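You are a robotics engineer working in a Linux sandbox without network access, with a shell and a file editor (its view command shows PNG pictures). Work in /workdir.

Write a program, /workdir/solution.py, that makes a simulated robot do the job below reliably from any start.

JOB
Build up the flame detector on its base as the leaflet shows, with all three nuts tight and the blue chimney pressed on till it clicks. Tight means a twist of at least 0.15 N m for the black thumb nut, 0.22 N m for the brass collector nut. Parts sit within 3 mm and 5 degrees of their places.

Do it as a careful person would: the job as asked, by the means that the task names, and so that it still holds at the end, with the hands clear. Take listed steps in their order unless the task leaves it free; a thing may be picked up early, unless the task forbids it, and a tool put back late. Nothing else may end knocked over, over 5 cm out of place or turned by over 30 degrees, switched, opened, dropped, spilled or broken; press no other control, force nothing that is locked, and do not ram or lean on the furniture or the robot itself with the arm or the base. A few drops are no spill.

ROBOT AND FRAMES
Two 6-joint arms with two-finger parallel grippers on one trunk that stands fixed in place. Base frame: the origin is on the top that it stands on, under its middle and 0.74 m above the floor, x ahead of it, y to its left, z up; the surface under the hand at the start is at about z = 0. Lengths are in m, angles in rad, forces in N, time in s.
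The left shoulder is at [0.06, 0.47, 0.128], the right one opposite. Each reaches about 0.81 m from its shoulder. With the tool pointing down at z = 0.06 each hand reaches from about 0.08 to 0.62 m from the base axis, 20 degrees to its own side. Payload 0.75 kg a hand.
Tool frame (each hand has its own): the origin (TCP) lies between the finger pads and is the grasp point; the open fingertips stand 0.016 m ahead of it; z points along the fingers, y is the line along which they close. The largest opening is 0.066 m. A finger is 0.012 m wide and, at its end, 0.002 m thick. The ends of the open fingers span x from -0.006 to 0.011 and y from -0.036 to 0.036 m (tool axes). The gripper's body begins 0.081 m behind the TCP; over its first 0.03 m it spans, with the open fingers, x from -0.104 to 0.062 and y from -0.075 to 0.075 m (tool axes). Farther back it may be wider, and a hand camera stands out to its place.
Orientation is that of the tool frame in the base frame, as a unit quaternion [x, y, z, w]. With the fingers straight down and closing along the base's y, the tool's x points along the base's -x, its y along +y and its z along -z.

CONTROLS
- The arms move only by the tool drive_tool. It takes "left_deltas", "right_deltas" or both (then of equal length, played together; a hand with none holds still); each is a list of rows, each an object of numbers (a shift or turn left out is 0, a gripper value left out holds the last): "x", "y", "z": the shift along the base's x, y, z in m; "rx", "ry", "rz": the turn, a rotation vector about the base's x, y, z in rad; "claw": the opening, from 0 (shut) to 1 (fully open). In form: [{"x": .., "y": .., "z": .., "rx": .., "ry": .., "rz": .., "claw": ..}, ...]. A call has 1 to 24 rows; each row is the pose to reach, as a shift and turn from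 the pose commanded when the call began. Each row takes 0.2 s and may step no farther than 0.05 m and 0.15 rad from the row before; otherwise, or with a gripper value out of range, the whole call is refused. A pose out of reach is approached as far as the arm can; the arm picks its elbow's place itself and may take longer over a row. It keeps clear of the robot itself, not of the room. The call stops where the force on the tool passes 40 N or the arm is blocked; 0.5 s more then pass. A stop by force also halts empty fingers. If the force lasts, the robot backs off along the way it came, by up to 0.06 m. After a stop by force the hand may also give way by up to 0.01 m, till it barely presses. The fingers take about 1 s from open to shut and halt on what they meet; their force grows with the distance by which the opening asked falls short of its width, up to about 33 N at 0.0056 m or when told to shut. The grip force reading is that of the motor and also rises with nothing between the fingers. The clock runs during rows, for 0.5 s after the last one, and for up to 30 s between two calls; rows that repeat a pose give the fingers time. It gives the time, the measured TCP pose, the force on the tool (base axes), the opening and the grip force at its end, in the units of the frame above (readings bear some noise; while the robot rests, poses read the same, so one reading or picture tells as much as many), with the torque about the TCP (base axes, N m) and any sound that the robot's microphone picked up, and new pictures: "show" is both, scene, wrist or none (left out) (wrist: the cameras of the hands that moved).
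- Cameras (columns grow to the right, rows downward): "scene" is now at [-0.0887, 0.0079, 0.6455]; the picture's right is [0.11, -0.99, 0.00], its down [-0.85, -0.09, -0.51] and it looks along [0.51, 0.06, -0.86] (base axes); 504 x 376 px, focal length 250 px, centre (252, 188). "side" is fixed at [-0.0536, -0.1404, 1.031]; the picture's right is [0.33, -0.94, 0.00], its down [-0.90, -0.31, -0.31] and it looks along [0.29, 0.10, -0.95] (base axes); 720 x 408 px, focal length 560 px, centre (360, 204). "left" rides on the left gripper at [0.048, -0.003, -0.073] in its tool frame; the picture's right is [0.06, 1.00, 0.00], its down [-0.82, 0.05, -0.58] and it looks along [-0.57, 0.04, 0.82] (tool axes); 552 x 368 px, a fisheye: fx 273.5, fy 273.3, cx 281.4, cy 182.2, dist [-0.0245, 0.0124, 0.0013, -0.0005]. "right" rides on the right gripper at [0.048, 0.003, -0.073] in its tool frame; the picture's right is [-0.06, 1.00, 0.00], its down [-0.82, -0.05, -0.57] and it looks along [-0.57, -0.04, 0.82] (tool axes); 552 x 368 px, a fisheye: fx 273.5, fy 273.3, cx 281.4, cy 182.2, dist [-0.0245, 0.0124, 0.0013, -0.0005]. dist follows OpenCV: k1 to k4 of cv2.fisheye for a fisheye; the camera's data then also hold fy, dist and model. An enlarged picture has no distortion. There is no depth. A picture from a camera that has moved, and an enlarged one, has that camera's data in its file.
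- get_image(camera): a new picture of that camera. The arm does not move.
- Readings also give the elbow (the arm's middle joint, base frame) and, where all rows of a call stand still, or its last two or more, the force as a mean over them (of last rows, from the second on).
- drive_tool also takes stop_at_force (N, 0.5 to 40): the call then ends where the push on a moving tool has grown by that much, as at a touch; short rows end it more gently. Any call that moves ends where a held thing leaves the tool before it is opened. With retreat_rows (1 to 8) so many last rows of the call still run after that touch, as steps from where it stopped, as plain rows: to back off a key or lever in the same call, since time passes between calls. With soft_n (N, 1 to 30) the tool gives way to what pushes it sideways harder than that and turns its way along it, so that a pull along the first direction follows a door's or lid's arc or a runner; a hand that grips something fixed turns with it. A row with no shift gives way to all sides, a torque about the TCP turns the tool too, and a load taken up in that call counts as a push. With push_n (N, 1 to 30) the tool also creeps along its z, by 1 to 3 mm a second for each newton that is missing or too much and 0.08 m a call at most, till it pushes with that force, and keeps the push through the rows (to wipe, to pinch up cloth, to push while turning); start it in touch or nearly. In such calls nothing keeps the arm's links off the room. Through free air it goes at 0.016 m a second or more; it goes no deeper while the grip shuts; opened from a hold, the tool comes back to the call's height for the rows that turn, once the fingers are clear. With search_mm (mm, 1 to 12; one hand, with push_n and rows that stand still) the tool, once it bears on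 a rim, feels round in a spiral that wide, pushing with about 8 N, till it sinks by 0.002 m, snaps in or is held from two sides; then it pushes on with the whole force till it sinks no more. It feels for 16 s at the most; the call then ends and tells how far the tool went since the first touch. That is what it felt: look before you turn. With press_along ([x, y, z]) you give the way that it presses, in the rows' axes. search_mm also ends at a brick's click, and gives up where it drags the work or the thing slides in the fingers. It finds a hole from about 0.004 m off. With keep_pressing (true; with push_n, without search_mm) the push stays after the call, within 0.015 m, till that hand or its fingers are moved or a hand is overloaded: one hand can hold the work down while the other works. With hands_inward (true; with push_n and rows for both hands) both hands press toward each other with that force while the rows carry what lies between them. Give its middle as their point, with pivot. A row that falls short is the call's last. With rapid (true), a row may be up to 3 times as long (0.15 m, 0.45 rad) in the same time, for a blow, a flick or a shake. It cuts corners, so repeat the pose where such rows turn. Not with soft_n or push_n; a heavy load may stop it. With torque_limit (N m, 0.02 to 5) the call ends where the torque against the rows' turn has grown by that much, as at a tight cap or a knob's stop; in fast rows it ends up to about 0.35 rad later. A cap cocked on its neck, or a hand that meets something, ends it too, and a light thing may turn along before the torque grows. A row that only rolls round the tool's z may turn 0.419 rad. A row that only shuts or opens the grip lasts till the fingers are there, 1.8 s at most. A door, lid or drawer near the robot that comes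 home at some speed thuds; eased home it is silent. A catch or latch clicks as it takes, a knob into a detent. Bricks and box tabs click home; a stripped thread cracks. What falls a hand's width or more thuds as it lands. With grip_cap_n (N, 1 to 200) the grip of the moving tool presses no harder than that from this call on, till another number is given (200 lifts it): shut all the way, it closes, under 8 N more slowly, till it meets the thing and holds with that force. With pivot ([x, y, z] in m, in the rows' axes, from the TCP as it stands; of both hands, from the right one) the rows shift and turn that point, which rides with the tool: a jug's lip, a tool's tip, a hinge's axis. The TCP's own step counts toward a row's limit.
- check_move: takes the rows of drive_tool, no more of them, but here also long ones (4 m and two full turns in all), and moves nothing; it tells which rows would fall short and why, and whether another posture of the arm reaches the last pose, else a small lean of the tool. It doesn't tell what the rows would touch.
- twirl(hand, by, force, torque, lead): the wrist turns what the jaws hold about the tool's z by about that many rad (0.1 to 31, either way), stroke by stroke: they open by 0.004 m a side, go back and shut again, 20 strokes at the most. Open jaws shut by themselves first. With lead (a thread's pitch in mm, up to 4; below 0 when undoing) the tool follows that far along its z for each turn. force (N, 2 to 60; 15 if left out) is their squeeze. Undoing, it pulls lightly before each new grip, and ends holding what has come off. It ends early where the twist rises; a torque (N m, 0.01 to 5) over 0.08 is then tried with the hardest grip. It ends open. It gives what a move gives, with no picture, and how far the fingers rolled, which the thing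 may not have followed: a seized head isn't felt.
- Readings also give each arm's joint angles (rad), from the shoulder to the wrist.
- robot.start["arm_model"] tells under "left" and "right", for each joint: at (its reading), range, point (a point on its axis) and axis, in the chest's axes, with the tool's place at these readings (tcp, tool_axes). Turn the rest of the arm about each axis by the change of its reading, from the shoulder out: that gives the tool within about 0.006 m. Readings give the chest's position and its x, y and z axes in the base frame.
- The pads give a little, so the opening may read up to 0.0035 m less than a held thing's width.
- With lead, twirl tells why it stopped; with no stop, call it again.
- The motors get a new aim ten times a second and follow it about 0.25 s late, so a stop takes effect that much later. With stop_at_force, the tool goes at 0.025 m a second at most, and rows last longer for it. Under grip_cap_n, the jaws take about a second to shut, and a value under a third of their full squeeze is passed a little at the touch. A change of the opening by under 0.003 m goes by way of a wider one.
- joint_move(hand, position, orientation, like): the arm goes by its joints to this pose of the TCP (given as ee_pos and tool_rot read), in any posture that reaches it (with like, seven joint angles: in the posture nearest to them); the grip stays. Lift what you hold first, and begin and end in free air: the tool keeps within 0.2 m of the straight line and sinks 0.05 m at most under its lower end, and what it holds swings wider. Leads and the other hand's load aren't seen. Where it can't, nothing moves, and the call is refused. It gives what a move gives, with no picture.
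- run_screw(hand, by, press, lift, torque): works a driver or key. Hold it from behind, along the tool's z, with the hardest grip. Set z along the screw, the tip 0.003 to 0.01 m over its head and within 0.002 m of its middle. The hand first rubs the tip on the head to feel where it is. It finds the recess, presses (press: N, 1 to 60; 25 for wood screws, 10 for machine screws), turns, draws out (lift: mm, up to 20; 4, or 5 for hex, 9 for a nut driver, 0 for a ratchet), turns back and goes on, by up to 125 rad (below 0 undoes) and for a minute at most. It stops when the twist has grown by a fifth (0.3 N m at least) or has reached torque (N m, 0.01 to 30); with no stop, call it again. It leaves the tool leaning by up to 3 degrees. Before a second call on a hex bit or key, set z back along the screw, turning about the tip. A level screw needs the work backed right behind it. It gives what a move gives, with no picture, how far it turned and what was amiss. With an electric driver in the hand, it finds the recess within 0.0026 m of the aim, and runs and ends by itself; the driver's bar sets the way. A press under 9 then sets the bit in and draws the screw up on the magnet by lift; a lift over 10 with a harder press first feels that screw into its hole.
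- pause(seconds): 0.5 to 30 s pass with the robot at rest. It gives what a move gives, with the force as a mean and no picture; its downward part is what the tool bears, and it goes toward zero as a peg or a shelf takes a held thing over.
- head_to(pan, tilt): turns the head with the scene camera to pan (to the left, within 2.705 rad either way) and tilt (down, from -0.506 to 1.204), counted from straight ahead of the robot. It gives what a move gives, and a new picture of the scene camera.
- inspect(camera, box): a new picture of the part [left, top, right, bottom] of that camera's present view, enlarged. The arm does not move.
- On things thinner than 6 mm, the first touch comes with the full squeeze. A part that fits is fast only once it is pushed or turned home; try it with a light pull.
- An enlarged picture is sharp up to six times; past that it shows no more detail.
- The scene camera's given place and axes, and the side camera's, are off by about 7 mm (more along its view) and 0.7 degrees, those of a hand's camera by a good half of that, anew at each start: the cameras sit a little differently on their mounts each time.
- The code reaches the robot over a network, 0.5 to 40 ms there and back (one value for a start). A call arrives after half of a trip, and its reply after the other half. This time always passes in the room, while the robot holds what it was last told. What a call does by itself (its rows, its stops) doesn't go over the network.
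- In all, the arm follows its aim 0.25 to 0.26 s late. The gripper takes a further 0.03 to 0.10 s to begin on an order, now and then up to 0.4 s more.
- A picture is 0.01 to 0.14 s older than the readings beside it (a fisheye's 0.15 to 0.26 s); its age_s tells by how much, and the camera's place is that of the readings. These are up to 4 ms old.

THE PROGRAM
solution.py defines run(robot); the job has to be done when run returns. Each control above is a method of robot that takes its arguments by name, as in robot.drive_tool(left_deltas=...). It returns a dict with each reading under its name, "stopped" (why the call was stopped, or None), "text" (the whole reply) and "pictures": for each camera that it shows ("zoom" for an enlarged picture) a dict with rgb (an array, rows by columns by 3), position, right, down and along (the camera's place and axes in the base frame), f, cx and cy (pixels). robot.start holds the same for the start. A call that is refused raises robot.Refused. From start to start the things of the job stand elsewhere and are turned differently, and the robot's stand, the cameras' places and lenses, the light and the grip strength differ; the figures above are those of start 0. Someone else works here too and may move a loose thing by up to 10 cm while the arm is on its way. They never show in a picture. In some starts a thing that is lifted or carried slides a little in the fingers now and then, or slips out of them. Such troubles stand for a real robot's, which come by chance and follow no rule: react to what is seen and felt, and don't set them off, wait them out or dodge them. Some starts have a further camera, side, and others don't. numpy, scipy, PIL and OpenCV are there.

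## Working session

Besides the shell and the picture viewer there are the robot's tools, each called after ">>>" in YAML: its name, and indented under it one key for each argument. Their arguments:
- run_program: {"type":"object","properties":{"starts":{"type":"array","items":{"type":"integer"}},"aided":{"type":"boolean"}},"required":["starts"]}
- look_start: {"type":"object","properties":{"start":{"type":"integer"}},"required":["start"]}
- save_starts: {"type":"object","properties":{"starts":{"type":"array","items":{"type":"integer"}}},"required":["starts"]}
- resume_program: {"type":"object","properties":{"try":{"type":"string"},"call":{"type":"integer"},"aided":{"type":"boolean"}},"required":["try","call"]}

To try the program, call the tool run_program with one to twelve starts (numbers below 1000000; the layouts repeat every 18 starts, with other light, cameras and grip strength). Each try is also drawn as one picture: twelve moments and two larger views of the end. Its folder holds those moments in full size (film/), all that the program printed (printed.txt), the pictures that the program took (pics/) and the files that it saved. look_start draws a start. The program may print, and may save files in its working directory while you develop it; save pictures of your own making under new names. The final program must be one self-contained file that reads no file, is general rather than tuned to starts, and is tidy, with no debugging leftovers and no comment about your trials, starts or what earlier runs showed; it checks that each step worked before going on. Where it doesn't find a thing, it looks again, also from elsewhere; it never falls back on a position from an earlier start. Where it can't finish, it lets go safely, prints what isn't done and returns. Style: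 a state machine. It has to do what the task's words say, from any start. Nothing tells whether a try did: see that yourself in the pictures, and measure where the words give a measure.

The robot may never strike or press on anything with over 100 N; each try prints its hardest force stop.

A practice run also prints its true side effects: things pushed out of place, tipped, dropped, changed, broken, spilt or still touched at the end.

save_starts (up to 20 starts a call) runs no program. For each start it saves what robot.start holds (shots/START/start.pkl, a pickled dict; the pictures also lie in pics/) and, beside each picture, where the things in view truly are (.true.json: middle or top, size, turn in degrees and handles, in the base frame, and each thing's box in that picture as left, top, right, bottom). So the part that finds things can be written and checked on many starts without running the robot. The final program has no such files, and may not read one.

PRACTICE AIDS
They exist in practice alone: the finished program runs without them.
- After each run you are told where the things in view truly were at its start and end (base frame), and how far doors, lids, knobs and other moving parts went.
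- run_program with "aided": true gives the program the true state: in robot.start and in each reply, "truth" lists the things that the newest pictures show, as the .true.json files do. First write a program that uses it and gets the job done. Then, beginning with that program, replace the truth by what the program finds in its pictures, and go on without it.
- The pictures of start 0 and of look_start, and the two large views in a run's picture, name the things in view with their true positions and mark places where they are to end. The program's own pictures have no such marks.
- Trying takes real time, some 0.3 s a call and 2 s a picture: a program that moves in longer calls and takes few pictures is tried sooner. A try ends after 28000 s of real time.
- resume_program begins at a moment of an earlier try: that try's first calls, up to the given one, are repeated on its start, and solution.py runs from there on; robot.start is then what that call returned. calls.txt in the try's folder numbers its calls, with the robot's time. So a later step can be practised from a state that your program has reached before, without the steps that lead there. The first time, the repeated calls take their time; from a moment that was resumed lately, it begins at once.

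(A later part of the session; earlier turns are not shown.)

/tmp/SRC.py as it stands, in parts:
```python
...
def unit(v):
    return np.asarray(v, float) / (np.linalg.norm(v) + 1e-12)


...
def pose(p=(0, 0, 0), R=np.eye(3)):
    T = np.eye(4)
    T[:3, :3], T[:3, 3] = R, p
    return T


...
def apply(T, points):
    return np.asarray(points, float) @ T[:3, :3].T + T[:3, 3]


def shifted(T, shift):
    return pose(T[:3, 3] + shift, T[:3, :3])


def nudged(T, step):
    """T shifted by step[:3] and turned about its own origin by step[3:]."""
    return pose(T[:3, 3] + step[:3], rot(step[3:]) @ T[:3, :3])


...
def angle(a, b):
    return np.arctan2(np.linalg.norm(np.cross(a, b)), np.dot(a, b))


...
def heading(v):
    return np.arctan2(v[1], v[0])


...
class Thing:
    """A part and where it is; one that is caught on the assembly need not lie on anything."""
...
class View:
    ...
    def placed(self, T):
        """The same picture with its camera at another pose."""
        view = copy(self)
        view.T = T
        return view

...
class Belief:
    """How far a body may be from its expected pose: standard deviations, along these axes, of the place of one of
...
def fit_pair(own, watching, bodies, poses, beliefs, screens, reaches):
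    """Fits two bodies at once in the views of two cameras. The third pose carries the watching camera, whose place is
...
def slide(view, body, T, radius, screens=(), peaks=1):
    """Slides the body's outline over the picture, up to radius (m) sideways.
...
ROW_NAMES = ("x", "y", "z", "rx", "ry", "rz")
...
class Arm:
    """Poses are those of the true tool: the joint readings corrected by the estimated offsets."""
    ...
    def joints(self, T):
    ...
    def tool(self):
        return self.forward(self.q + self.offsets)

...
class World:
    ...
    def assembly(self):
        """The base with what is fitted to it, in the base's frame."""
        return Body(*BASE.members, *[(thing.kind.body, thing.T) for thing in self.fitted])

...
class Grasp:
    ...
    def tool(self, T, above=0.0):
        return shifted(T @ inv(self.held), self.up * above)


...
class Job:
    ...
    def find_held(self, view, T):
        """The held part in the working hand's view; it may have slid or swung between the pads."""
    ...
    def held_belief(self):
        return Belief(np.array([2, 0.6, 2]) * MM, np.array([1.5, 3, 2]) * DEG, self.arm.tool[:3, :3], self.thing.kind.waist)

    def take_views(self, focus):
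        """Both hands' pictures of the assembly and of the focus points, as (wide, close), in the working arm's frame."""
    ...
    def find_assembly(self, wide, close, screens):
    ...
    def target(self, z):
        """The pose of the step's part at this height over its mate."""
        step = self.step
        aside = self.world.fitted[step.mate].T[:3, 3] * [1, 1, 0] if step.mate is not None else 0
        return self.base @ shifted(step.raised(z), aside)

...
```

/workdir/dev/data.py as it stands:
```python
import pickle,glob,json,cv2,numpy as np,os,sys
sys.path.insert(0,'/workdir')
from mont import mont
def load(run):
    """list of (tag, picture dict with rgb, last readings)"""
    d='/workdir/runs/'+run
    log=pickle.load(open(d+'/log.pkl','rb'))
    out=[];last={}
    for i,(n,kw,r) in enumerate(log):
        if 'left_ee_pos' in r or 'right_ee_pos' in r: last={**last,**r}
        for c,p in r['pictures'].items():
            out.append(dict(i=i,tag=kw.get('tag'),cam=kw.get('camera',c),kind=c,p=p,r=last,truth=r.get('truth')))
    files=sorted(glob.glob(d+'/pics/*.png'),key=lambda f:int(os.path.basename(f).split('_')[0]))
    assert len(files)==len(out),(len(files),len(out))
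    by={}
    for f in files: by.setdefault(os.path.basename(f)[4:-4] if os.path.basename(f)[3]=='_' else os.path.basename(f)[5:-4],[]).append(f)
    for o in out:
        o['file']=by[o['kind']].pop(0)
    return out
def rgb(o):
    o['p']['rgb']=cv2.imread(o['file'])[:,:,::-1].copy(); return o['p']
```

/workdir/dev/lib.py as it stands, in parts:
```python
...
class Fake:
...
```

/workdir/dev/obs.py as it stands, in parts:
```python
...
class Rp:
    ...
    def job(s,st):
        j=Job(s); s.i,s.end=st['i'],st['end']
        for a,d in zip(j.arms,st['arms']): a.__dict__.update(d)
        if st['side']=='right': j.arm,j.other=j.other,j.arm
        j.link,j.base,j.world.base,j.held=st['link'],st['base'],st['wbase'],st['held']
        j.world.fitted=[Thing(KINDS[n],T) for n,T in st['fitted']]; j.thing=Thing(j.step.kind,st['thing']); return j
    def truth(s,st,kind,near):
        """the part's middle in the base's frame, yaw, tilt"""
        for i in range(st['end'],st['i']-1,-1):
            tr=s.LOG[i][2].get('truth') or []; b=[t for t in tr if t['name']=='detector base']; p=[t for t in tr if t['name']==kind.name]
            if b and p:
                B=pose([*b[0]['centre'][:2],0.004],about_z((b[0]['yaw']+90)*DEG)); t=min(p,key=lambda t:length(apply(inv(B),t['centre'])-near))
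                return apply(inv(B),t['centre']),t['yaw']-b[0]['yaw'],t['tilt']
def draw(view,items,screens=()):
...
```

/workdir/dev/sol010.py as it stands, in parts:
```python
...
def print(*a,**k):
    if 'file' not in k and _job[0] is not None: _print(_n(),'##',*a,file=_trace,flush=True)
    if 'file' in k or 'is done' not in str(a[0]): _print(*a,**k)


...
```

View /tmp/m.png

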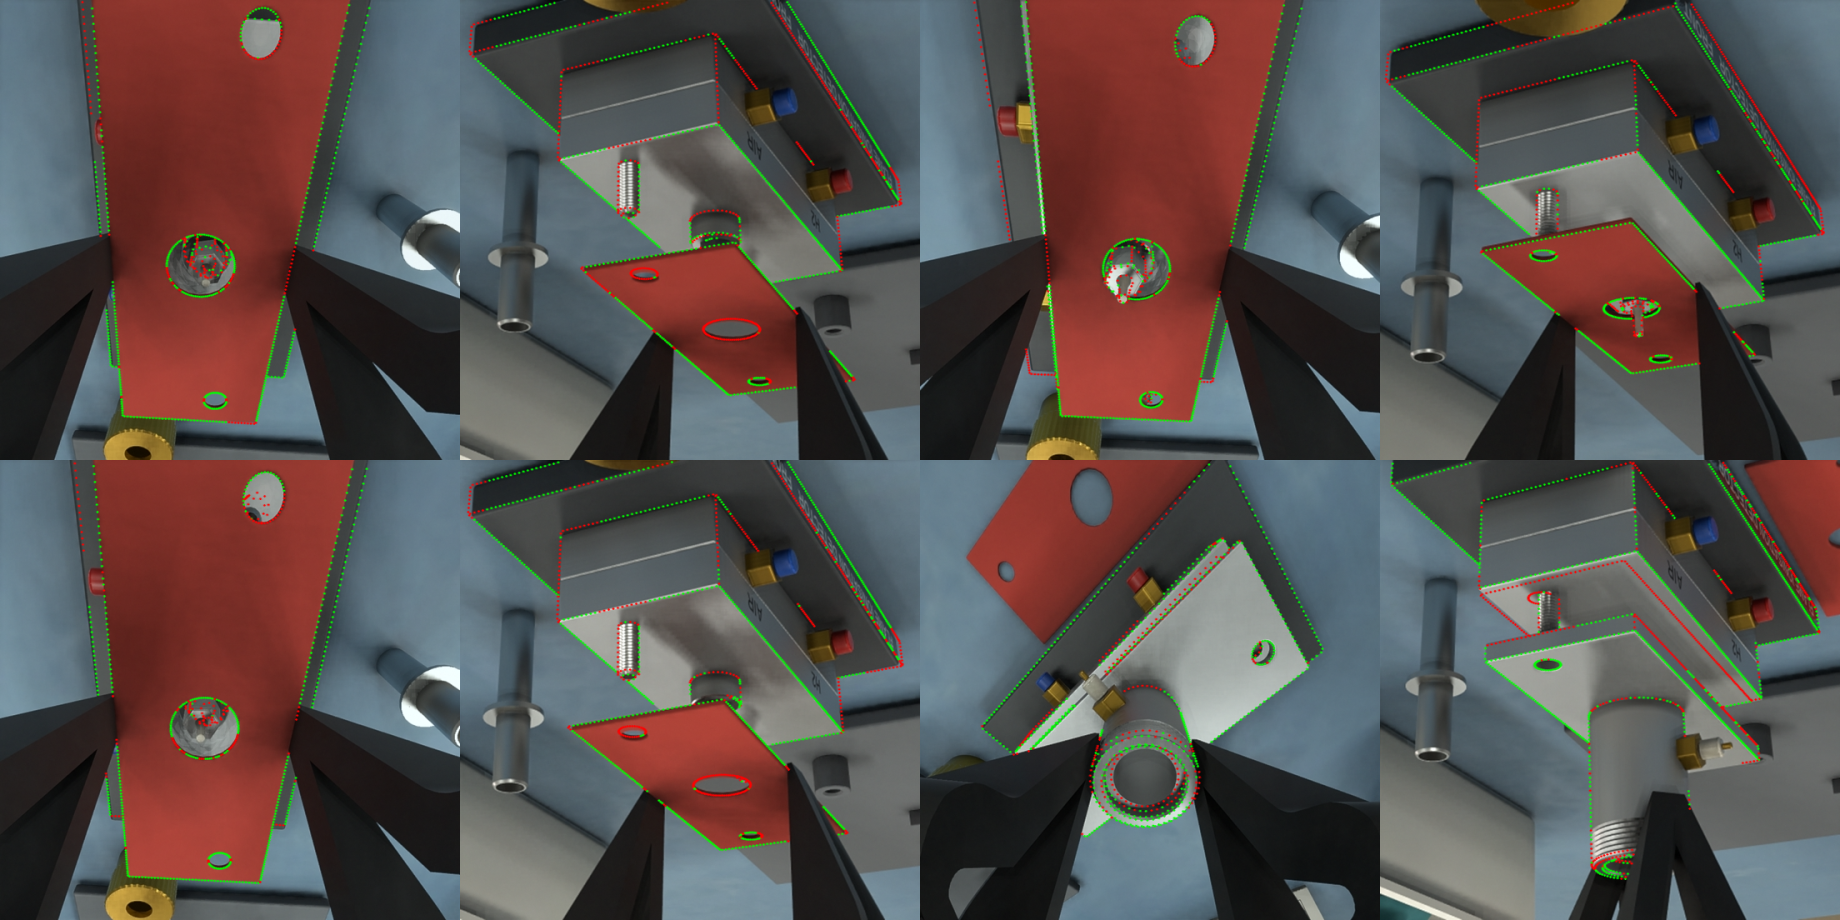

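```bash
cd /workdir; cat > dev/t_obs.py <<'EOF'
exec(open('/workdir/dev/obs.py').read())
R=Rp('010_start11'); ims=[]
def observe(self,T):
    arm,step,kind=self.arm,self.step,self.step.kind
    views = self.take_views(np.vstack([apply(T, kind.points), self.target(step.entry - 4 * MM)[:3, 3]]))
    hand=arm.hand(); A=self.world.assembly()
    found=self.find_held(views[0][1],T)
    own,watched=[self.find_assembly(w,w,[hand,(kind.body,found.T)]) for w,c in views]
    ov,wv=[[w] if w is c else [w,c] for w,c in views]
    starts=[own.T]
    if kind.keyed:
        w=wv[-1].placed(own.T@inv(watched.T)@wv[-1].T)
        for _,seen in slide(w,kind.body,found.T,12*MM,[hand,(A,own.T)],2):
            ray=unit(seen[:3,3]-w.eye)
            starts+=[shifted(own.T,(found.T-seen)[:3,3]+ray*a*MM) for a in(-4,0,4)]
    fits=[]
    for B in starts:
        w=[v.placed(B@inv(watched.T)@v.T) for v in wv]
        fits.append(fit_pair(ov,w,(A,kind.body),[B,found.T,B],[Belief(4*MM,1.5*DEG),self.held_belief(),Belief(4*MM,1.5*DEG)],[hand],(12,8,6,4,3,2,2))+[B])
    self.all=[(f[2].support,inv(f[0].T)@f[1].T) for f in fits]
    b,p,w,B=max(fits,key=lambda f:f[2].support)
    self.dbg=(round(own.support,2),round(watched.support,2),round(b.support,2),round(p.support,2))
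    self.ims=[draw(v,[(A,b.T),(kind.body,p.T)],[hand]) for v in (ov[-1],wv[-1].placed(w.T@inv(watched.T)@wv[-1].T))]
    return inv(b.T)@p.T
sel=[int(a) for a in sys.argv[1:]]
for st in R.states:
    if st['end'] not in sel: continue
    j=R.job(st); k=j.step.kind; t0=time.process_time()
    T=observe(j,j.arm.tool@j.held); m=apply(T,k.middle); t=R.truth(st,k,m)
    print(st['end'],k.name[-8:],'old',(apply(st['old'],k.middle)-t[0])/MM,'new',(m-t[0])/MM,'yaw %.1f/%d tilt %.1f/%d'%(heading(T[:3,0])/DEG,t[1],angle(T[:3,2],Z)/DEG,t[2]),*[np.array(x).round(2).tolist() for x in j.dbg],'cpu %.1f'%(time.process_time()-t0))
    print('     ',*['%.2f%s'%(s,(apply(U,k.middle)-t[0])/MM) for s,U in j.all])
    ims+=j.ims
ims=[cv2.resize(i,(460,460),interpolation=cv2.INTER_AREA) for i in ims[:8]]
cv2.imwrite('/tmp/m.png',np.vstack([np.hstack(ims[i:i+4]) for i in range(0,len(ims)-3,4)]))
EOF
python3 dev/t_obs.py 109 117 127 130 138 148 151 209 220 233 334 338 351
```

```text
109 d gasket old [0.  0.1 0.4] new [0.2 0.3 0.4] yaw -0.1/0 tilt 0.8/1 0.78 0.62 0.62 0.8 cpu 2.8
      0.70[0.2 0.3 0.4] 0.70[0.4 0.8 0.3] 0.70[0.2 0.3 0.4] 0.67[-1.7 -3.   1.6] 0.56[-2.9  6.5  2.8] 0.56[-3.3  5.3  3.1] 0.55[-6.1  2.   5.8]
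117 d gasket old [-0.8 -2.4  0.7] new [0.2 0.1 0.5] yaw -0.1/0 tilt 0.6/0 0.64 0.51 0.5 0.78 cpu 2.3
      0.62[0.2 0.1 0.5] 0.60[ 1.2  2.9 -0.9] 0.58[0.1 0.  0.5] 0.59[-1.2 -3.3  1.2] 0.46[-3.8  7.   3.8] 0.48[-4.9  5.3  5.3] 0.49[-4.8  1.   5.2]
127 d gasket old [-1.9 -5.3  1.3] new [-0.1 -0.4  0.1] yaw -0.7/-1 tilt 0.8/1 0.64 0.5 0.48 0.79 cpu 1.9
      0.61[-0.1 -0.4  0.1] 0.58[-0.3  0.4 -0.5] 0.58[-0.1 -0.6  0.1] 0.57[-1.4 -3.8  0.8] 0.46[-4.3  7.1  4.4] 0.48[-5.2  1.4  5.2] 0.47[-5.9 -1.   6.4]
130 d gasket old [-2.6 -5.4 -0.7] new [-0.8  0.8 -2.5] yaw -0.5/-1 tilt 2.6/3 0.71 0.57 0.58 0.74 cpu 1.9
      0.60[-0.6  0.2 -2.8] 0.60[-0.   3.  -3.3] 0.65[-0.8  0.8 -2.5] 0.65[-1.5 -1.  -1.8] 0.54[ 4.8 -1.7 -8.7] 0.53[ 3.8 -3.2 -7.6] 0.57[ 0.3 -9.1 -3.7]
138 d gasket old [-2.  -5.1  1.2] new [ 0.8  2.3 -1.1] yaw -0.0/0 tilt 0.2/1 0.6 0.51 0.49 0.81 cpu 1.9
      0.61[-0.   0.2  0. ] 0.62[ 0.8  2.3 -1.1] 0.59[-0.7 -0.2 -0.1] 0.58[-1.7 -4.6  1.1] 0.48[ 6.7 -2.2 -7.5] 0.48[ 6.2 -3.8 -6.9] 0.50[ 4.7 -6.1 -5.4]
148 d gasket old [-2.2 -4.4  1.6] new [-0.   1.3 -0. ] yaw -0.4/0 tilt 0.5/1 0.67 0.51 0.52 0.8 cpu 1.8
      0.63[-0.   1.3 -0. ] 0.61[-0.4  1.4 -0.4] 0.61[-0.4  1.4 -0.4] 0.62[-1.4 -0.8  0.7] 0.46[-5.4  5.7  5.2] 0.46[-5.6  4.5  5.6] 0.48[-7.8 -0.3  8.1]
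151 d gasket old [ -3.8 -11.3   2.5] new [-0.9 -2.2 -1.9] yaw -0.6/-1 tilt 1.4/2 0.6 0.57 0.56 0.77 cpu 1.7
      0.59[ 0.9 -1.1 -3.8] 0.63[ 0.5  1.4 -3.3] 0.65[-0.3 -0.6 -2.5] 0.65[-0.9 -2.2 -1.9] 0.54[ 4.2 -4.7 -6.9] 0.54[ 4.2 -5.2 -6.9] 0.57[  0.5 -12.3  -3.8]
209  housing old [0.8 0.3 2.7] new [ 0.5 -0.2  2.6] yaw 2.7/-3 tilt 23.4/23 0.67 0.49 0.52 0.57 cpu 2.5
      0.54[ 0.5 -0.2  2.6] 0.50[1.5 3.4 1.4] 0.54[0.5 0.  2.6] 0.54[ 0.5 -0.   2.6] 0.42[16.4  2.  -3.4] 0.39[15.3 -1.4 -1.9] 0.39[11.5 -8.5  1.1]
220  housing old [ 1.3 -0.4  2.4] new [ 1.1 -1.   2.7] yaw 0.1/0 tilt 4.1/4 0.78 0.5 0.53 0.61 cpu 2.1
      0.57[ 1.2 -0.6  2.6] 0.57[ 1.3 -0.2  2.5] 0.57[ 1.2 -0.6  2.6] 0.57[ 1.1 -1.   2.7] 0.46[12.3 -3.3 -6.7] 0.44[ 9.6 -8.8 -4.1] 0.44[  9.  -12.   -3.5]
233  housing old [ 0.4 -1.1  2.6] new [0.9 0.2 2.1] yaw 0.8/0 tilt 6.5/6 0.87 0.48 0.53 0.62 cpu 2.1
      0.57[0.9 0.1 2.1] 0.57[0.9 0.2 2.1] 0.57[0.9 0.1 2.1] 0.57[0.9 0.  2.2] 0.43[ 13.6  -2.6 -11.9] 0.43[ 13.1  -4.  -11.1] 0.42[ 12.3  -6.7 -10. ]
334  housing old [ 1.3 -0.   2.1] new [1.4 0.1 1.8] yaw -0.4/-1 tilt 1.2/1 0.63 0.5 0.53 0.63 cpu 2.1
      0.58[1.4 0.1 1.8] 0.58[1.4 0.1 1.8] 0.58[1.4 0.1 1.8] 0.55[ 1.1 -0.4  2.1] 0.39[14.4 -3.1 -7.2] 0.42[12.2 -9.8 -4.6] 0.41[ 11.9 -10.2  -4.3]
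338  housing old [ 1.6 -0.5  2. ] new [ 1.7 -0.4  1.8] yaw 0.0/0 tilt 0.1/1 0.67 0.54 0.58 0.63 cpu 2.2
      0.61[ 1.7 -0.4  1.8] 0.61[ 1.7 -0.4  1.8] 0.61[ 1.7 -0.4  1.8] 0.61[ 1.7 -0.4  1.8] 0.45[-5.6 11.3 11.6] 0.44[-6.3  8.5 12.5] 0.46[-5.7  6.1 11.7]
351  housing old [ 1.9 -0.6  1.2] new [ 1.8 -0.7  1.3] yaw -0.0/0 tilt 0.3/1 0.76 0.61 0.66 0.67 cpu 2.4
      0.66[ 1.8 -0.7  1.3] 0.66[ 1.8 -0.7  1.3] 0.66[ 1.8 -0.7  1.3] 0.62[ 1.5 -1.2  1.8] 0.45[-6.5 11.8  8.3] 0.45[-7.1  9.9  9.6] 0.42[-9.6  6.2 14.5]
```

```bash
cd /workdir; cat > dev/t_obs.py <<'EOF'
exec(open('/workdir/dev/obs.py').read())
R=Rp('010_start11'); ims=[]
def observe(self,T):
    arm,step,kind=self.arm,self.step,self.step.kind
    views = self.take_views(np.vstack([apply(T, kind.points), self.target(step.entry - 4 * MM)[:3, 3]]))
    hand=arm.hand(); A=self.world.assembly()
    found=self.find_held(views[0][1],T)
    if found.support<SEEN: found=Fit(T)
    own,watched=[self.find_assembly(w,w,[hand,(kind.body,found.T)]) for w,c in views]
    ov,wv=[[w] if w is c else [w,c] for w,c in views]
    B=own.T; w=[v.placed(B@inv(watched.T)@v.T) for v in wv]; fits=[]
    ray=unit(found.T[:3,3]-ov[0].eye)
    for a in (0,-2,2):
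        fits.append(fit_pair(ov,w,(A,kind.body),[B,shifted(found.T,ray*a*MM),B],[Belief(4*MM,1.5*DEG),self.held_belief(),Belief(4*MM,1.5*DEG)],[hand],(8,6,4,3,2,2))+[B])
    self.all=[(f[1].support,inv(f[0].T)@f[1].T) for f in fits]
    b,p,w,B=max(fits,key=lambda f:f[2].support)
    self.dbg=(round(own.support,2),round(watched.support,2),round(b.support,2),round(p.support,2))
    self.ims=[draw(v,[(A,b.T),(kind.body,p.T)],[hand]) for v in (ov[-1],wv[-1].placed(w.T@inv(watched.T)@wv[-1].T))]
    return inv(b.T)@p.T
sel=[int(a) for a in sys.argv[1:]]
for st in R.states:
    if st['end'] not in sel: continue
    j=R.job(st); k=j.step.kind; t0=time.process_time()
    if len(j.world.fitted)>2:
        j.world.fitted=[Thing(t.kind,shifted(s.seat,-2*MM*Z*(n>1))) for n,(t,s) in enumerate(zip(j.world.fitted,STEPS))]; j.world.fitted[1].T=at(0,0,30)
    T=observe(j,j.arm.tool@j.held); m=apply(T,k.middle); t=R.truth(st,k,m) or (np.zeros(3),0,0)
    print(st['end'],k.name[-8:],'old',st['old'][:3,3]/MM,'new',T[:3,3]/MM,'true',(t[0]-T[:3,:3]@k.middle)/MM,'tilt %.1f/%.1f/%d'%(angle(st['old'][:3,2],Z)/DEG,angle(T[:3,2],Z)/DEG,t[2]),*[np.array(x).round(2).tolist() for x in j.dbg],'spread %.1f'%(np.ptp([U[:3,3] for s,U in j.all],axis=0).max()/MM),'cpu %.1f'%(time.process_time()-t0))
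    ims+=j.ims
ims=[cv2.resize(i,(460,460),interpolation=cv2.INTER_AREA) for i in ims[:8]]
cv2.imwrite('/tmp/m.png',np.vstack([np.hstack(ims[i:i+4]) for i in range(0,len(ims)-3,4)]))
EOF
python3 -c "
import pickle
S=pickle.load(open('runs/010_start11/states.pkl','rb'))
print([(s['end'],len(s['fitted']),s['what'][8]) for s in S if s['end']>1000])"
python3 dev/t_obs.py 49 62 373 414 443 488 600 810 933 982
```

```text
[(1009, 3, 'h'), (1019, 3, 'h'), (1026, 3, 'p'), (1031, 3, 'p'), (1179, 3, 'p'), (1201, 4, 'h'), (1208, 4, 'h'), (1215, 4, 'p'), (1220, 4, 'p'), (1346, 4, 'p'), (1364, 5, 'h'), (1378, 5, 'h'), (1385, 5, 'p'), (1401, 5, 'h'), (1408, 5, 'h'), (1415, 5, 'p'), (1430, 6, 'h'), (1438, 6, 'h'), (1443, 6, 'h'), (1460, 6, 'h'), (1465, 6, 'h'), (1479, 6, 'h'), (1486, 6, 'p'), (1491, 6, 'p'), (1509, 7, 'h'), (1519, 7, 'h'), (1526, 7, 'p'), (1531, 7, 'p'), (1548, 8, 'h'), (1561, 8, 'h'), (1575, 8, 'h'), (1582, 8, 'p'), (1587, 8, 'p'), (1640, 8, 'p'), (1646, 8, 'p'), (1666, 8, 'p'), (1682, 9, 'h'), (1692, 9, 'h'), (1699, 9, 'p'), (1705, 9, 'p'), (1720, 9, 'p'), (1725, 9, 'p'), (1743, 9, 'p'), (1748, 9, 'p'), (1765, 9, 'p'), (1770, 9, 'p'), (1789, 9, 'p'), (1794, 9, 'p'), (1810, 9, 'p'), (1815, 9, 'p'), (1830, 9, 'p'), (1835, 9, 'p'), (1855, 9, 'p'), (1860, 9, 'p'), (1876, 9, 'p'), (1881, 9, 'p'), (1896, 9, 'p'), (1901, 9, 'p'), (1918, 9, 'p'), (1923, 9, 'p'), (1941, 9, 'p'), (1946, 9, 'p'), (1963, 9, 'p')]
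49 lame jet old [ 3.7  2.9 74.8] new [ 3.8  2.9 74.8] true [ 3.8  3.  74.6] tilt 2.9/2.9/3 0.77 0.61 0.68 0.59 spread 0.1 cpu 1.6
62 lame jet old [-0.1  0.  28.1] new [ 0.   0.1 28.1] true [ 0.  -0.2 27.6] tilt 0.6/0.5/1 0.73 0.59 0.63 0.51 spread 1.8 cpu 1.6
373 humb nut old [  8.5 -43.5  74.7] new [  7.3 -43.6  71.4] true [  9.2 -42.6  73. ] tilt 2.0/2.9/2 0.65 0.45 0.48 0.45 spread 1.3 cpu 4.6
414 humb nut old [  8.1 -48.4  54.9] new [  7.7 -48.3  54.9] true [  7.9 -48.8  54. ] tilt 0.2/0.4/0 0.62 0.44 0.45 0.57 spread 0.0 cpu 4.8
443 humb nut old [  8.1 -48.5  54.9] new [  7.7 -48.3  54.9] true [  7.9 -47.8  54. ] tilt 0.1/0.5/0 0.63 0.44 0.45 0.56 spread 0.1 cpu 4.4
488 humb nut old [  7.7 -48.1  54.9] new [  6.3 -48.8  53.8] true [  7.9 -47.6  54. ] tilt 0.3/1.9/0 0.64 0.44 0.46 0.57 spread 0.0 cpu 4.4
600 humb nut old [  8.2 -48.4  55. ] new [  7.8 -48.4  55.1] true [  7.6 -47.7  54. ] tilt 0.1/0.3/0 0.63 0.44 0.46 0.59 spread 0.0 cpu 4.6
810 humb nut old [  8.3 -48.9  55.7] new [  7.7 -47.7  53.7] true [  7.8 -48.4  54. ] tilt 0.7/0.7/0 0.58 0.49 0.49 0.6 spread 0.8 cpu 4.8
933 humb nut old [  8.5 -47.6  55.8] new [  8.4 -47.8  53.9] true [  8.3 -48.4  54. ] tilt 1.4/0.5/0 0.55 0.6 0.58 0.54 spread 1.6 cpu 6.3
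982 humb nut old [  8.6 -48.7  55. ] new [  8.1 -48.7  53.6] true [  8.1 -48.5  54. ] tilt 0.2/0.1/0 0.6 0.55 0.55 0.59 spread 0.3 cpu 6.5
```

```bash
cd /workdir; sed -i 's/shifted(s.seat,-2\*MM\*Z\*(n>1))/pose([*t.T[:2,3],s.seat[2,3]-2*MM*(n>1)],t.T[:3,:3])/' dev/t_obs.py; python3 dev/t_obs.py 414 488 373 1364; grep -E "^(1179|1346|1666|1415|1491|1531) placed" runs/010_start11/trace.txt | cut -c1-150
```

```text
373 humb nut old [  8.5 -43.5  74.7] new [  8.4 -43.2  73.1] true [  9.  -42.6  73. ] tilt 2.0/2.2/2 0.7 0.5 0.52 0.51 spread 1.2 cpu 4.3
414 humb nut old [  8.1 -48.4  54.9] new [  7.5 -49.   53.7] true [  8.  -48.7  54. ] tilt 0.2/1.3/0 0.66 0.49 0.49 0.57 spread 0.0 cpu 4.8
488 humb nut old [  7.7 -48.1  54.9] new [  6.8 -48.6  53.7] true [  7.9 -47.6  54. ] tilt 0.3/1.4/0 0.65 0.5 0.49 0.57 spread 0.0 cpu 4.6
1364 nsulator old [ 8.8  2.6 93.3] new [ 9.6  2.7 92.1] true [ 7.5  2.3 92. ] tilt 1.9/2.1/2 0.54 0.51 0.51 0.58 spread 1.5 cpu 5.2
1179 placed [0.52, 0.41] 0.53 p [  8.9 -48.3  47.1] tilt 0.7 TRUE [ -7. -48.  46.] yaw -36 tilt 0 base [233.  38.] -108
1346 placed [0.63, 0.52] 0.56 p [ 8.6 47.9 47.7] tilt 1.1 TRUE [22. 43. 46.] yaw 138 tilt 0 base [234.  40.] -108
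1415 placed [0.63, 0.54] 0.53 p [ 0.6  0.8 89.4] tilt 0.6 TRUE [-1.  1. 88.] yaw 43 tilt 0 base [234.  40.] -108
1491 placed [0.59, 0.53] 0.55 p [ 0.9  1.3 63.5] tilt 0.5 TRUE [ 0.   1.  62.2] yaw -142 tilt 0 base [234.  40.] -108
1531 placed [0.57, 0.4] 0.54 p [  0.8   0.1 103. ] tilt 1.1 TRUE [ -2.   1. 102.] yaw -54 tilt 0 base [234.  40.] -108
1666 placed [0.61, 0.53] 0.49 p [ 1.   0.4 85.3] tilt 0.9 TRUE [ 0.  1. 84.] yaw 75 tilt 0 base [226.  47.] -109
```

View /tmp/m.png

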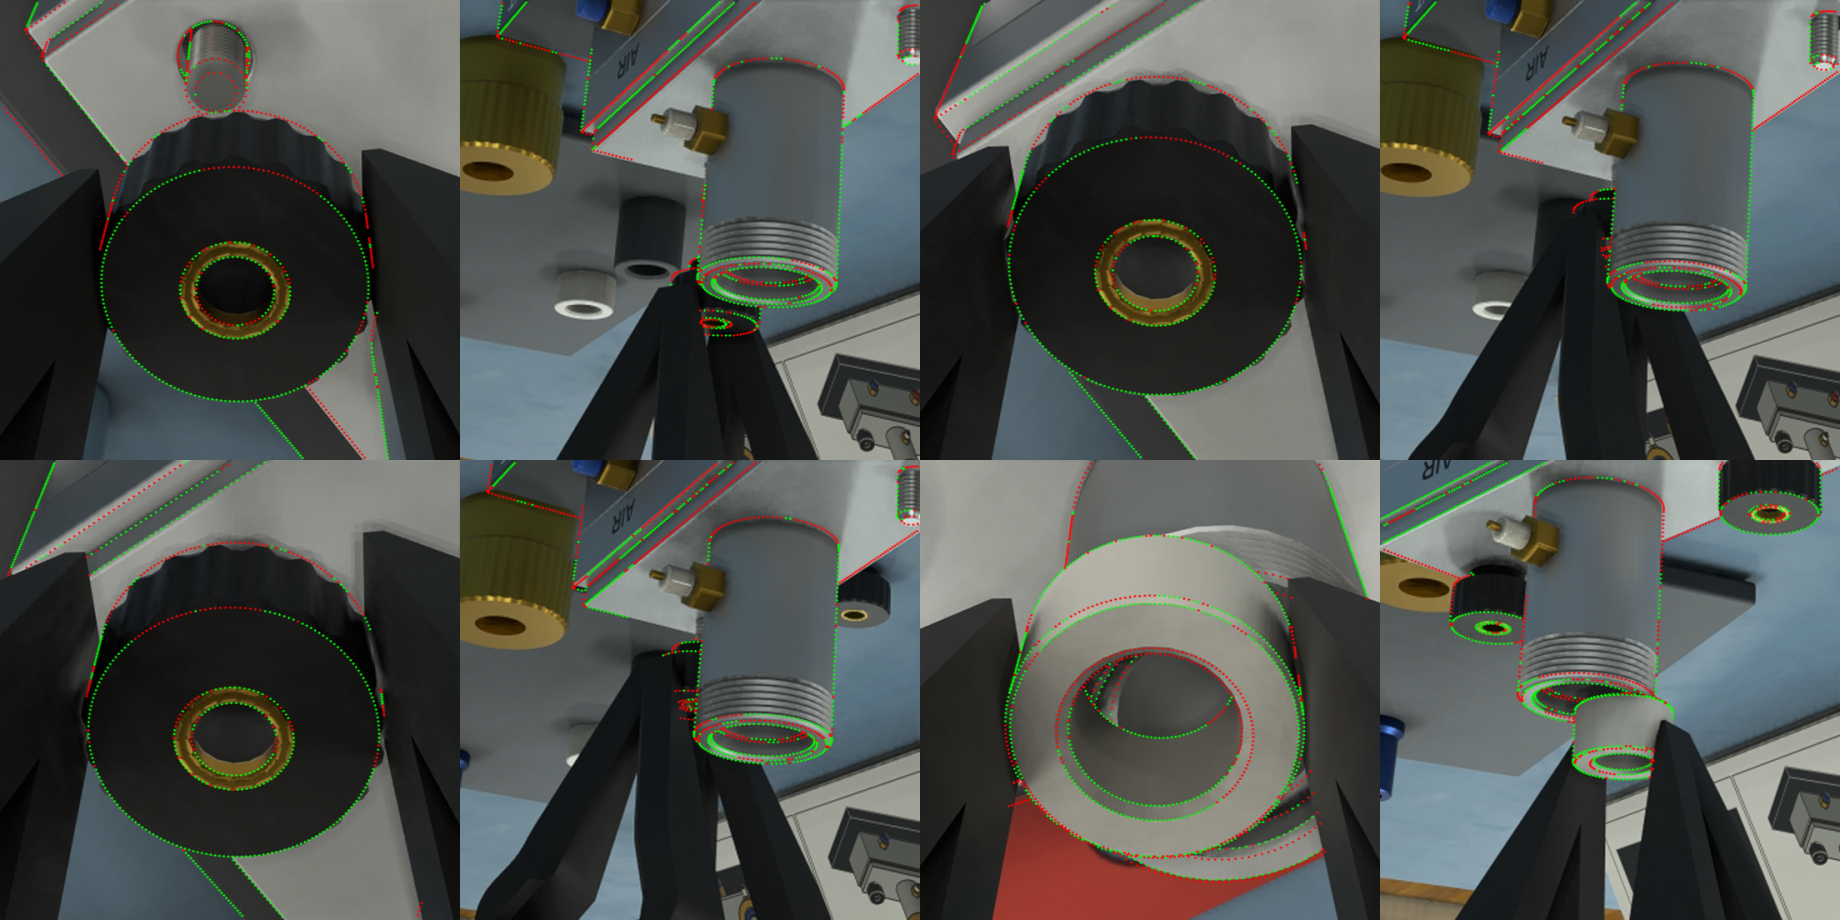

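```bash
cd /workdir; sed -i 's/if len(j.world.fitted)>2:/if 0:/' dev/t_obs.py; python3 dev/t_obs.py 414 443 488 600 810 933 982 1208 1378 1408 1479 1519 1575 1692 | cut -c1-150
```

```text
414 humb nut old [  8.1 -48.4  54.9] new [  8.1 -48.4  55. ] true [  7.8 -48.8  54. ] tilt 0.2/0.2/0 0.74 0.52 0.53 0.61 spread 0.0 cpu 4.2
443 humb nut old [  8.1 -48.5  54.9] new [  8.1 -48.4  55. ] true [  7.8 -47.8  54. ] tilt 0.1/0.1/0 0.76 0.52 0.54 0.59 spread 0.0 cpu 4.2
488 humb nut old [  7.7 -48.1  54.9] new [  7.7 -48.3  54.8] true [  7.8 -47.6  54. ] tilt 0.3/0.6/0 0.74 0.53 0.55 0.6 spread 0.0 cpu 4.8
600 humb nut old [  8.2 -48.4  55. ] new [  8.2 -48.4  55. ] true [  7.6 -47.6  54. ] tilt 0.1/0.1/0 0.74 0.52 0.52 0.61 spread 0.0 cpu 4.2
810 humb nut old [  8.3 -48.9  55.7] new [  8.2 -49.2  55.8] true [  7.7 -48.3  54. ] tilt 0.7/0.7/0 0.58 0.48 0.52 0.55 spread 1.0 cpu 4.4
933 humb nut old [  8.5 -47.6  55.8] new [  8.6 -47.3  55.5] true [  8.2 -48.4  54. ] tilt 1.4/0.6/0 0.41 0.52 0.51 0.55 spread 1.1 cpu 5.6
982 humb nut old [  8.6 -48.7  55. ] new [  9.1 -48.6  54.8] true [  8.  -48.5  54. ] tilt 0.2/0.5/0 0.56 0.54 0.54 0.58 spread 2.1 cpu 6.7
1208 humb nut old [ 8.2 48.7 54.2] new [ 8.6 47.8 55.8] true [ 7.2 48.6 54. ] tilt 0.5/1.6/0 0.51 0.5 0.46 0.56 spread 0.0 cpu 5.2
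1378 nsulator old [ 0.9 -0.3 88.9] new [ 1.2 -0.5 89.8] true [-1.1 -0.3 88. ] tilt 1.1/1.1/0 0.57 0.42 0.45 0.56 spread 0.8 cpu 5.2
1408 nsulator old [ 0.5  0.2 89.6] new [ 0.4  0.3 89.8] true [-1.2  0.6 88. ] tilt 0.1/0.4/1 0.59 0.54 0.52 0.52 spread 0.2 cpu 4.9
1479 tor tube old [ 1.4  1.  66.3] new [ 0.9  1.2 66.8] true [-0.3  1.6 65.2] tilt 0.6/0.8/1 0.61 0.53 0.46 0.61 spread 1.9 cpu 5.3
1519 nsulator old [ -0.6   0.7 102.6] new [ -0.5   0.7 102.1] true [ -1.2   0.7 102. ] tilt 0.3/0.7/0 0.56 0.42 0.42 0.49 spread 2.2 cpu 8.2
1575 ctor nut old [ 0.6  0.2 89.6] new [ 0.7  0.5 89.3] true [-1.1 -0.2 88. ] tilt 0.7/0.7/0 0.6 0.51 0.49 0.63 spread 0.4 cpu 5.1
1692  chimney old [ -0.2   0.7 124.2] new [ -0.2   0.6 124.6] true [ -2.6   0.8 124. ] tilt 1.8/1.9/2 0.57 0.4 0.48 0.72 spread 1.1 cpu 7.4
```

```bash
cd /workdir; cat > /tmp/a.py <<'EOF'
import pickle,numpy as np
np.set_printoptions(precision=1,suppress=True,linewidth=200)
L=pickle.load(open('runs/010_start11/log.pkl','rb'))
for lo,hi in((1032,1046),(1588,1604)):
  q0=None
  for i in range(lo,hi):
    n,kw,r=L[i]
    if n!='drive_tool': continue
    s='left' if 'left_deltas' in kw else 'right'; q=np.array(r[s+'_joint angles']); p=np.array(r[s+'_ee_pos'])
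    if q0 is None: q0=q;p0=p
    row=kw[s+'_deltas'][-1]
    print(i,s[0],len(kw[s+'_deltas']),np.array([row[k] for k in('x','y','z')])*1e3,np.array([row[k] for k in('rx','ry','rz')])*1e3,'dq',((q-q0)*1e3).round().astype(int),'dp',(p-p0)*1e3,'F',np.array(r[s+'_contact_force']),'M',r[s+'_ft_torque'][2],r['t'],bool(r['stopped']))
EOF
python3 /tmp/a.py
```

```text
1032 r 9 [ 0.8  0.1 -4.7] [  7.9 -14.3   2.9] dq [0 0 0 0 0 0 0] dp [0. 0. 0.] F [-1.7 -4.1 -0.5] M 0.0 1630.2 False
1033 r 9 [1.1 0.3 2.6] [ 7.2 -4.3  3. ] dq [ -5 -12   0   2  -4  -7  -7] dp [2.6 0.2 5.5] F [0.3 0.5 1.7] M 0.01 1632.5 False
1034 r 9 [-1.5  0.1 -2.9] [-9.   3.9  0.2] dq [ -5   2   0 -12  -4   5 -14] dp [3.3 1.1 2.2] F [0.1 0.7 1.9] M 0.04 1634.8 False
1035 r 9 [-2.2 -0.8  0.4] [ 4.9 -0.4 -7. ] dq [ -2  -8   0   7   2 -11   2] dp [0.2 0.5 2. ] F [0.7 0.9 2.5] M 0.03 1637.2 False
1036 r 9 [ 0.9 -0.2  0.6] [-4.4 -3.8  7.4] dq [-2 -7  0 -2 -4  2 -7] dp [ 0.7 -0.1  3.8] F [0.5 0.2 1.1] M 0.01 1639.5 False
1037 r 23 [ -0.   -0.  -22.9] [0. 0. 0.] dq [  0  18   0  37  -2 -59  -7] dp [  0.    0.5 -19.1] F [0.9 0.6 1.5] M 0.06 1644.6 False
1038 r 1 [0. 0. 6.] [0. 0. 0.] dq [  0  18   0  37  -2 -52  -7] dp [ -0.4  -0.5 -19. ] F [-0.1 -1.6 -1. ] M 0.03 1645.3 False
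1039 r 6 [-0. -0. -1.] [   -3.5     8.1 -1221.7] dq [   4   20    0   33  -10  -52 1220] dp [  0.2  -0.2 -19.5] F [-0.1 -3.1  0. ] M 0.07 1647.7 False
1040 r 6 [0.4 0.2 0.2] [   3.5   -8.1 1221.7] dq [  4  21   0  37  -4 -52   7] dp [ -1.5  -0.4 -21.5] F [1.9 3.3 1.4] M -0.01 1649.6 False
1041 r 6 [-0. -0. -1.] [   -3.5     8.1 -1221.7] dq [   2   23    0   37   -5  -52 1218] dp [ -0.4  -0.8 -21.3] F [-0.7  0.7  0.9] M 0.04 1651.7 False
1042 r 6 [0.6 0.4 0.9] [   3.5   -8.1 1221.7] dq [  4  23   0  37  -4 -52  -4] dp [ -1.3  -0.2 -21.2] F [0.9 2.  1. ] M 0.02 1653.4 False
1043 r 6 [-0. -0. -0.] [   -3.5     8.1 -1221.7] dq [   4   23    0   35  -12  -56 1216] dp [  0.3   0.  -21.4] F [ 0.9  1.5 -0.4] M 0.05 1655.5 False
1044 r 6 [0.3 0.1 0.9] [   3.5   -8.1 1221.7] dq [  4  23   0  35  -2 -49   0] dp [ -1.9  -0.6 -21.5] F [0.3 1.  0.7] M -0.01 1657.5 False
1045 r 6 [-0. -0. -0.] [   -3.5     8.1 -1221.7] dq [   2   25    0   31   -4  -45 1208] dp [ -0.4  -1.1 -21.3] F [-1.6 -5.   0.2] M 0.04 1659.8 False
1588 l 9 [ 1.2 -1.9 -5.2] [ -8.9 -10.9  -4.7] dq [0 0 0 0 0 0 0] dp [0. 0. 0.] F [ 0.1 -0.6  2.1] M 0.01 2674.0 False
1589 l 9 [-2.   1.7  0.5] [-1.6  1.6  3.2] dq [  4 -13   0  14  -2  -4  11] dp [-2.7  2.1  1.8] F [ 0.9 -1.   2.7] M 0.02 2676.3 False
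1590 l 9 [ 0.7 -0.4 -1.3] [ 2.5  1.7 -4.9] dq [ 4 -4  0  9 -2 -2 -2] dp [-1.6  1.4 -0.4] F [-0.2 -1.2  2.7] M 0.0 2678.6 False
1591 l 23 [ -0.   -0.  -24.8] [0. 0. 0.] dq [  4  12   0  70  -2 -79   0] dp [ -1.7   1.6 -26.2] F [ 1.1 -2.6  1.7] M 0.04 2683.7 False
1592 l 1 [0. 0. 6.] [0. 0. 0.] dq [  4  12   0  70  -2 -68   0] dp [ -2.3   3.6 -26.3] F [-0.5  2.2 -1.6] M 0.01 2684.5 False
1593 l 9 [-0. -0. -1.] [   50.3   -65.8 -2616.7] dq [   -1    24     0    51     0   -47 -2613] dp [ -0.6   3.1 -25.7] F [ 0.8 -1.5  0.2] M 0.06 2687.4 False
1594 l 9 [-0.6 -0.6  0.2] [ -50.3   65.8 2616.7] dq [  2  24   0  63  -2 -68  -2] dp [ -1.2   1.7 -29.3] F [ 2.2 -5.1  0.9] M 0.01 2689.7 False
1595 l 9 [-0. -0. -1.] [   50.3   -65.8 -2616.7] dq [    2    31     0    49     2   -49 -2607] dp [ -1.8   1.9 -29. ] F [-1.3  1.9 -1. ] M 0.08 2692.6 False
1596 l 9 [-0.1 -0.1  1.5] [ -50.3   65.8 2616.7] dq [  2  31   0  60   0 -63  -9] dp [ -1.5   1.9 -32.1] F [ 2.3 -7.5 -0.7] M -0.01 2695.2 False
1597 l 9 [-0. -0. -0.] [   50.3   -65.8 -2616.7] dq [    2    34     0    53     3   -44 -2607] dp [ -3.1   3.1 -30.8] F [-1.5  2.2 -4.8] M 0.05 2698.1 False
1598 l 9 [ 0.4 -0.6  1.5] [ -50.3   65.8 2616.7] dq [  2  33   0  55  -2 -60  -3] dp [ -1.5   1.3 -31.2] F [ 1.3 -4.8 -1.2] M -0.03 2700.6 False
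1599 l 9 [-0. -0. -0.] [   50.3   -65.8 -2616.7] dq [    7    33     0    49     3   -39 -2609] dp [ -5.5   2.6 -29.9] F [-2.2  3.1 -4.4] M 0.07 2703.5 False
1600 l 9 [ 1.4 -0.3  1.5] [ -50.3   65.8 2616.7] dq [  4  33   0  51   0 -53  -7] dp [ -2.2   2.  -30.5] F [ 1.4 -4.9 -0.7] M 0.01 2706.1 False
1601 l 9 [-0. -0. -0.] [   50.3   -65.8 -2616.7] dq [    7    34     0    46     3   -33 -2606] dp [ -5.2   2.8 -29.1] F [-2.7  5.3 -5.7] M 0.07 2708.8 False
1602 l 9 [ 1.3 -0.4  1.5] [ -50.3   65.8 2616.7] dq [  0  34   0  46   0 -51  -7] dp [ -0.1   0.8 -29. ] F [ 1.4 -1.9 -2.6] M -0.02 2711.3 False
1603 l 9 [-0. -0. -0.] [   50.3   -65.8 -2616.7] dq [    9    36     0    34     8   -16 -2614] dp [ -7.6   2.2 -26.9] F [-5.7  7.6 -8.8] M 0.04 2714.2 False
```

```bash
cd /workdir; cat > /tmp/a.py <<'EOF'
exec(open('/workdir/dev/lib.py').read())
L=pickle.load(open('runs/010_start11/log.pkl','rb'))
f=Fake(11); A={s:Arm(f,s) for s in('left','right')}
def P(r,s): return pose(r[s+'_ee_pos'],Rotation.from_quat(r[s+'_tool_rot']).as_matrix())
C={s:P(L[0][2],s) for s in A}; last={s:0 for s in A}
show=set(range(1036,1042))|set(range(1590,1597))|set(range(1222,1230))|set(range(14,24))|{56,57,58,63,64,123,124,125,128}
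for i,(n,kw,r) in enumerate(L):
    if n!='drive_tool' or 'refused' in r: continue
    s='left' if 'left_deltas' in kw else 'right'; row=kw[s+'_deltas'][-1]; a=A[s]
    C[s]=nudged(C[s],np.array([row[k] for k in ROW_NAMES]))
    if r['stopped']: C[s]=P(r,s); last[s]=i
    if i in show: print(i,s[0],'since',last[s],'cmd-read',((a.joints(C[s])-a.joints(P(r,s)))*1e3).round().astype(int),'cmd',(a.joints(C[s])*1e3).round().astype(int),'read',(a.joints(P(r,s))*1e3).round().astype(int),[l for l in r['text'].split('\n') if 'short' in l or 'reach' in l])
EOF
python3 /tmp/a.py
```

```text
15 l since 0 cmd-read [-14   8   5  14  -9  -9] cmd [-115 -359 1859    0 1639 -115] read [-101 -366 1854  -14 1648 -106] []
16 l since 0 cmd-read [ -6  16  -2  26  -9 -21] cmd [-1131   149  1789    21   806   -14] read [-1125   133  1790    -4   814     6] []
19 l since 0 cmd-read [ 3 17 -5  2  2  4] cmd [-1154   463  1393     8  1179  -910] read [-1157   446  1398     6  1177  -914] []
21 l since 0 cmd-read [ -7   6  10  18 -12  -6] cmd [-1135   529  1293     5  1302    15] read [-1127   523  1282   -13  1314    22] []
23 l since 0 cmd-read [ -5  -2  28  23 -44 -16] cmd [-1120   438  1436     8  1132   929] read [-1115   439  1409   -15  1176   945] []
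56 r since 0 cmd-read [  7  11  -5 -14  -5  15] cmd [1207  846  885   33 1221  -61] read [1200  835  890   47 1226  -76] []
57 r since 0 cmd-read [  6  11  -5 -14  -4  17] cmd [1207  850  878   30 1225  -57] read [1201  839  884   44 1228  -74] []
58 r since 0 cmd-read [  6   8  -1 -15  -7  13] cmd [1207  867  925   31 1160  -59] read [1201  859  926   46 1168  -73] []
63 r since 0 cmd-read [  3   9  -2 -22  -7  12] cmd [1207  867  925   31 1160  -59] read [1204  858  927   53 1168  -71] []
64 r since 0 cmd-read [  5 -21 -20 -21   5  17] cmd [1206  835  809   30 1309  -56] read [1201  856  829   51 1303  -73] []
123 l since 78 cmd-read [ 2 -3  7 -5 -4  1] cmd [-1121   587  1344   -29  1183   488] read [-1124   590  1337   -24  1187   487] []
124 l since 124 cmd-read [0 0 0 0 0 0] cmd [-1124   593  1345   -23  1174   486] read [-1124   593  1345   -23  1174   486] []
125 l since 125 cmd-read [0 0 0 0 0 0] cmd [-1122   594  1343   -27  1178   492] read [-1122   594  1343   -27  1178   492] []
128 l since 125 cmd-read [  0 -21  -6   0 -11   2] cmd [-1122   562  1289   -26  1263   490] read [-1122   583  1296   -26  1274   487] []
1036 r since 1014 cmd-read [ 10   8  13 -14 -11  15] cmd [1227  708 1118   -9 1320 -759] read [1217  700 1105    5 1331 -774] []
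1037 r since 1014 cmd-read [  8   8  12 -14 -11  14] cmd [1227  731 1158   -9 1257 -758] read [1218  723 1145    5 1268 -773] []
1038 r since 1014 cmd-read [  8   0   6 -14  -5  14] cmd [1227  725 1148   -9 1273 -759] read [1218  725 1142    5 1278 -772] []
1039 r since 1014 cmd-read [-2  4  1 14  5 -3] cmd [1219  730 1142   10 1280  450] read [1221  726 1142   -4 1276  454] []
1040 r since 1014 cmd-read [  5  -2   3 -13  -2   0] cmd [1226  726 1148   -9 1272 -759] read [1221  728 1145    3 1274 -759] []
1041 r since 1014 cmd-read [-1  3 -1  8  2 -2] cmd [1219  732 1142   10 1279  450] read [1219  729 1143    2 1277  452] []
1222 l since 1204 cmd-read [ 8  5 13 -9 -9 12] cmd [-1115   507  1443     1  1159   273] read [-1123   502  1430     9  1168   260] []
1223 l since 1204 cmd-read [ 5 10  6 -5 -2  8] cmd [-1111   508  1441     1  1161   276] read [-1116   497  1435     6  1163   268] []
1224 l since 1204 cmd-read [ 6 10  6 -6 -3 11] cmd [-1114   513  1434     5  1167   272] read [-1120   503  1428    11  1169   261] []
1225 l since 1204 cmd-read [ 4 13  4 -6 -3  8] cmd [-1114   540  1467     5  1106   272] read [-1118   527  1464    11  1110   264] []
1226 l since 1204 cmd-read [ 4  5 -7 -6  6  8] cmd [-1114   531  1458     5  1124   272] read [-1118   526  1465    12  1118   264] []
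1227 l since 1204 cmd-read [-11   3   3  14   3  -6] cmd [-1121   530  1463    23  1116  1478] read [-1110   528  1461    10  1113  1485] []
1228 l since 1204 cmd-read [ 2  6  1 -9 -6  8] cmd [-1117   533  1460     5  1120   268] read [-1120   528  1459    15  1125   261] []
1229 l since 1204 cmd-read [-11   5   6  13  -2  -3] cmd [-1125   533  1465    23  1112  1475] read [-1114   528  1460    10  1114  1477] []
1590 l since 1571 cmd-read [  9  -4  27 -19 -26   9] cmd [-1191   563  1170   -12  1376 -1284] read [-1200   567  1144     7  1402 -1293] []
1591 l since 1571 cmd-read [ 10  -1  20 -22 -21  14] cmd [-1191   580  1228   -13  1301 -1283] read [-1201   582  1208     9  1322 -1297] []
1592 l since 1571 cmd-read [  9  -6   7 -21 -14  13] cmd [-1191   575  1215   -13  1319 -1283] read [-1200   582  1207     8  1333 -1296] []
1593 l since 1571 cmd-read [-12  -7  13  23 -16  -8] cmd [-1207   586  1201    26  1336  1310] read [-1195   593  1188     4  1353  1317] []
1594 l since 1571 cmd-read [  6 -15  13 -19 -12  10] cmd [-1192   577  1215   -12  1317 -1284] read [-1199   592  1202     6  1329 -1294] []
1595 l since 1571 cmd-read [-11 -14  17  24 -18  -5] cmd [-1208   588  1201    26  1335  1308] read [-1198   602  1185     2  1353  1313] []
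1596 l since 1571 cmd-read [  6 -24  16 -18 -17   3] cmd [-1193   577  1214   -12  1318 -1285] read [-1199   601  1198     6  1335 -1288] []
```

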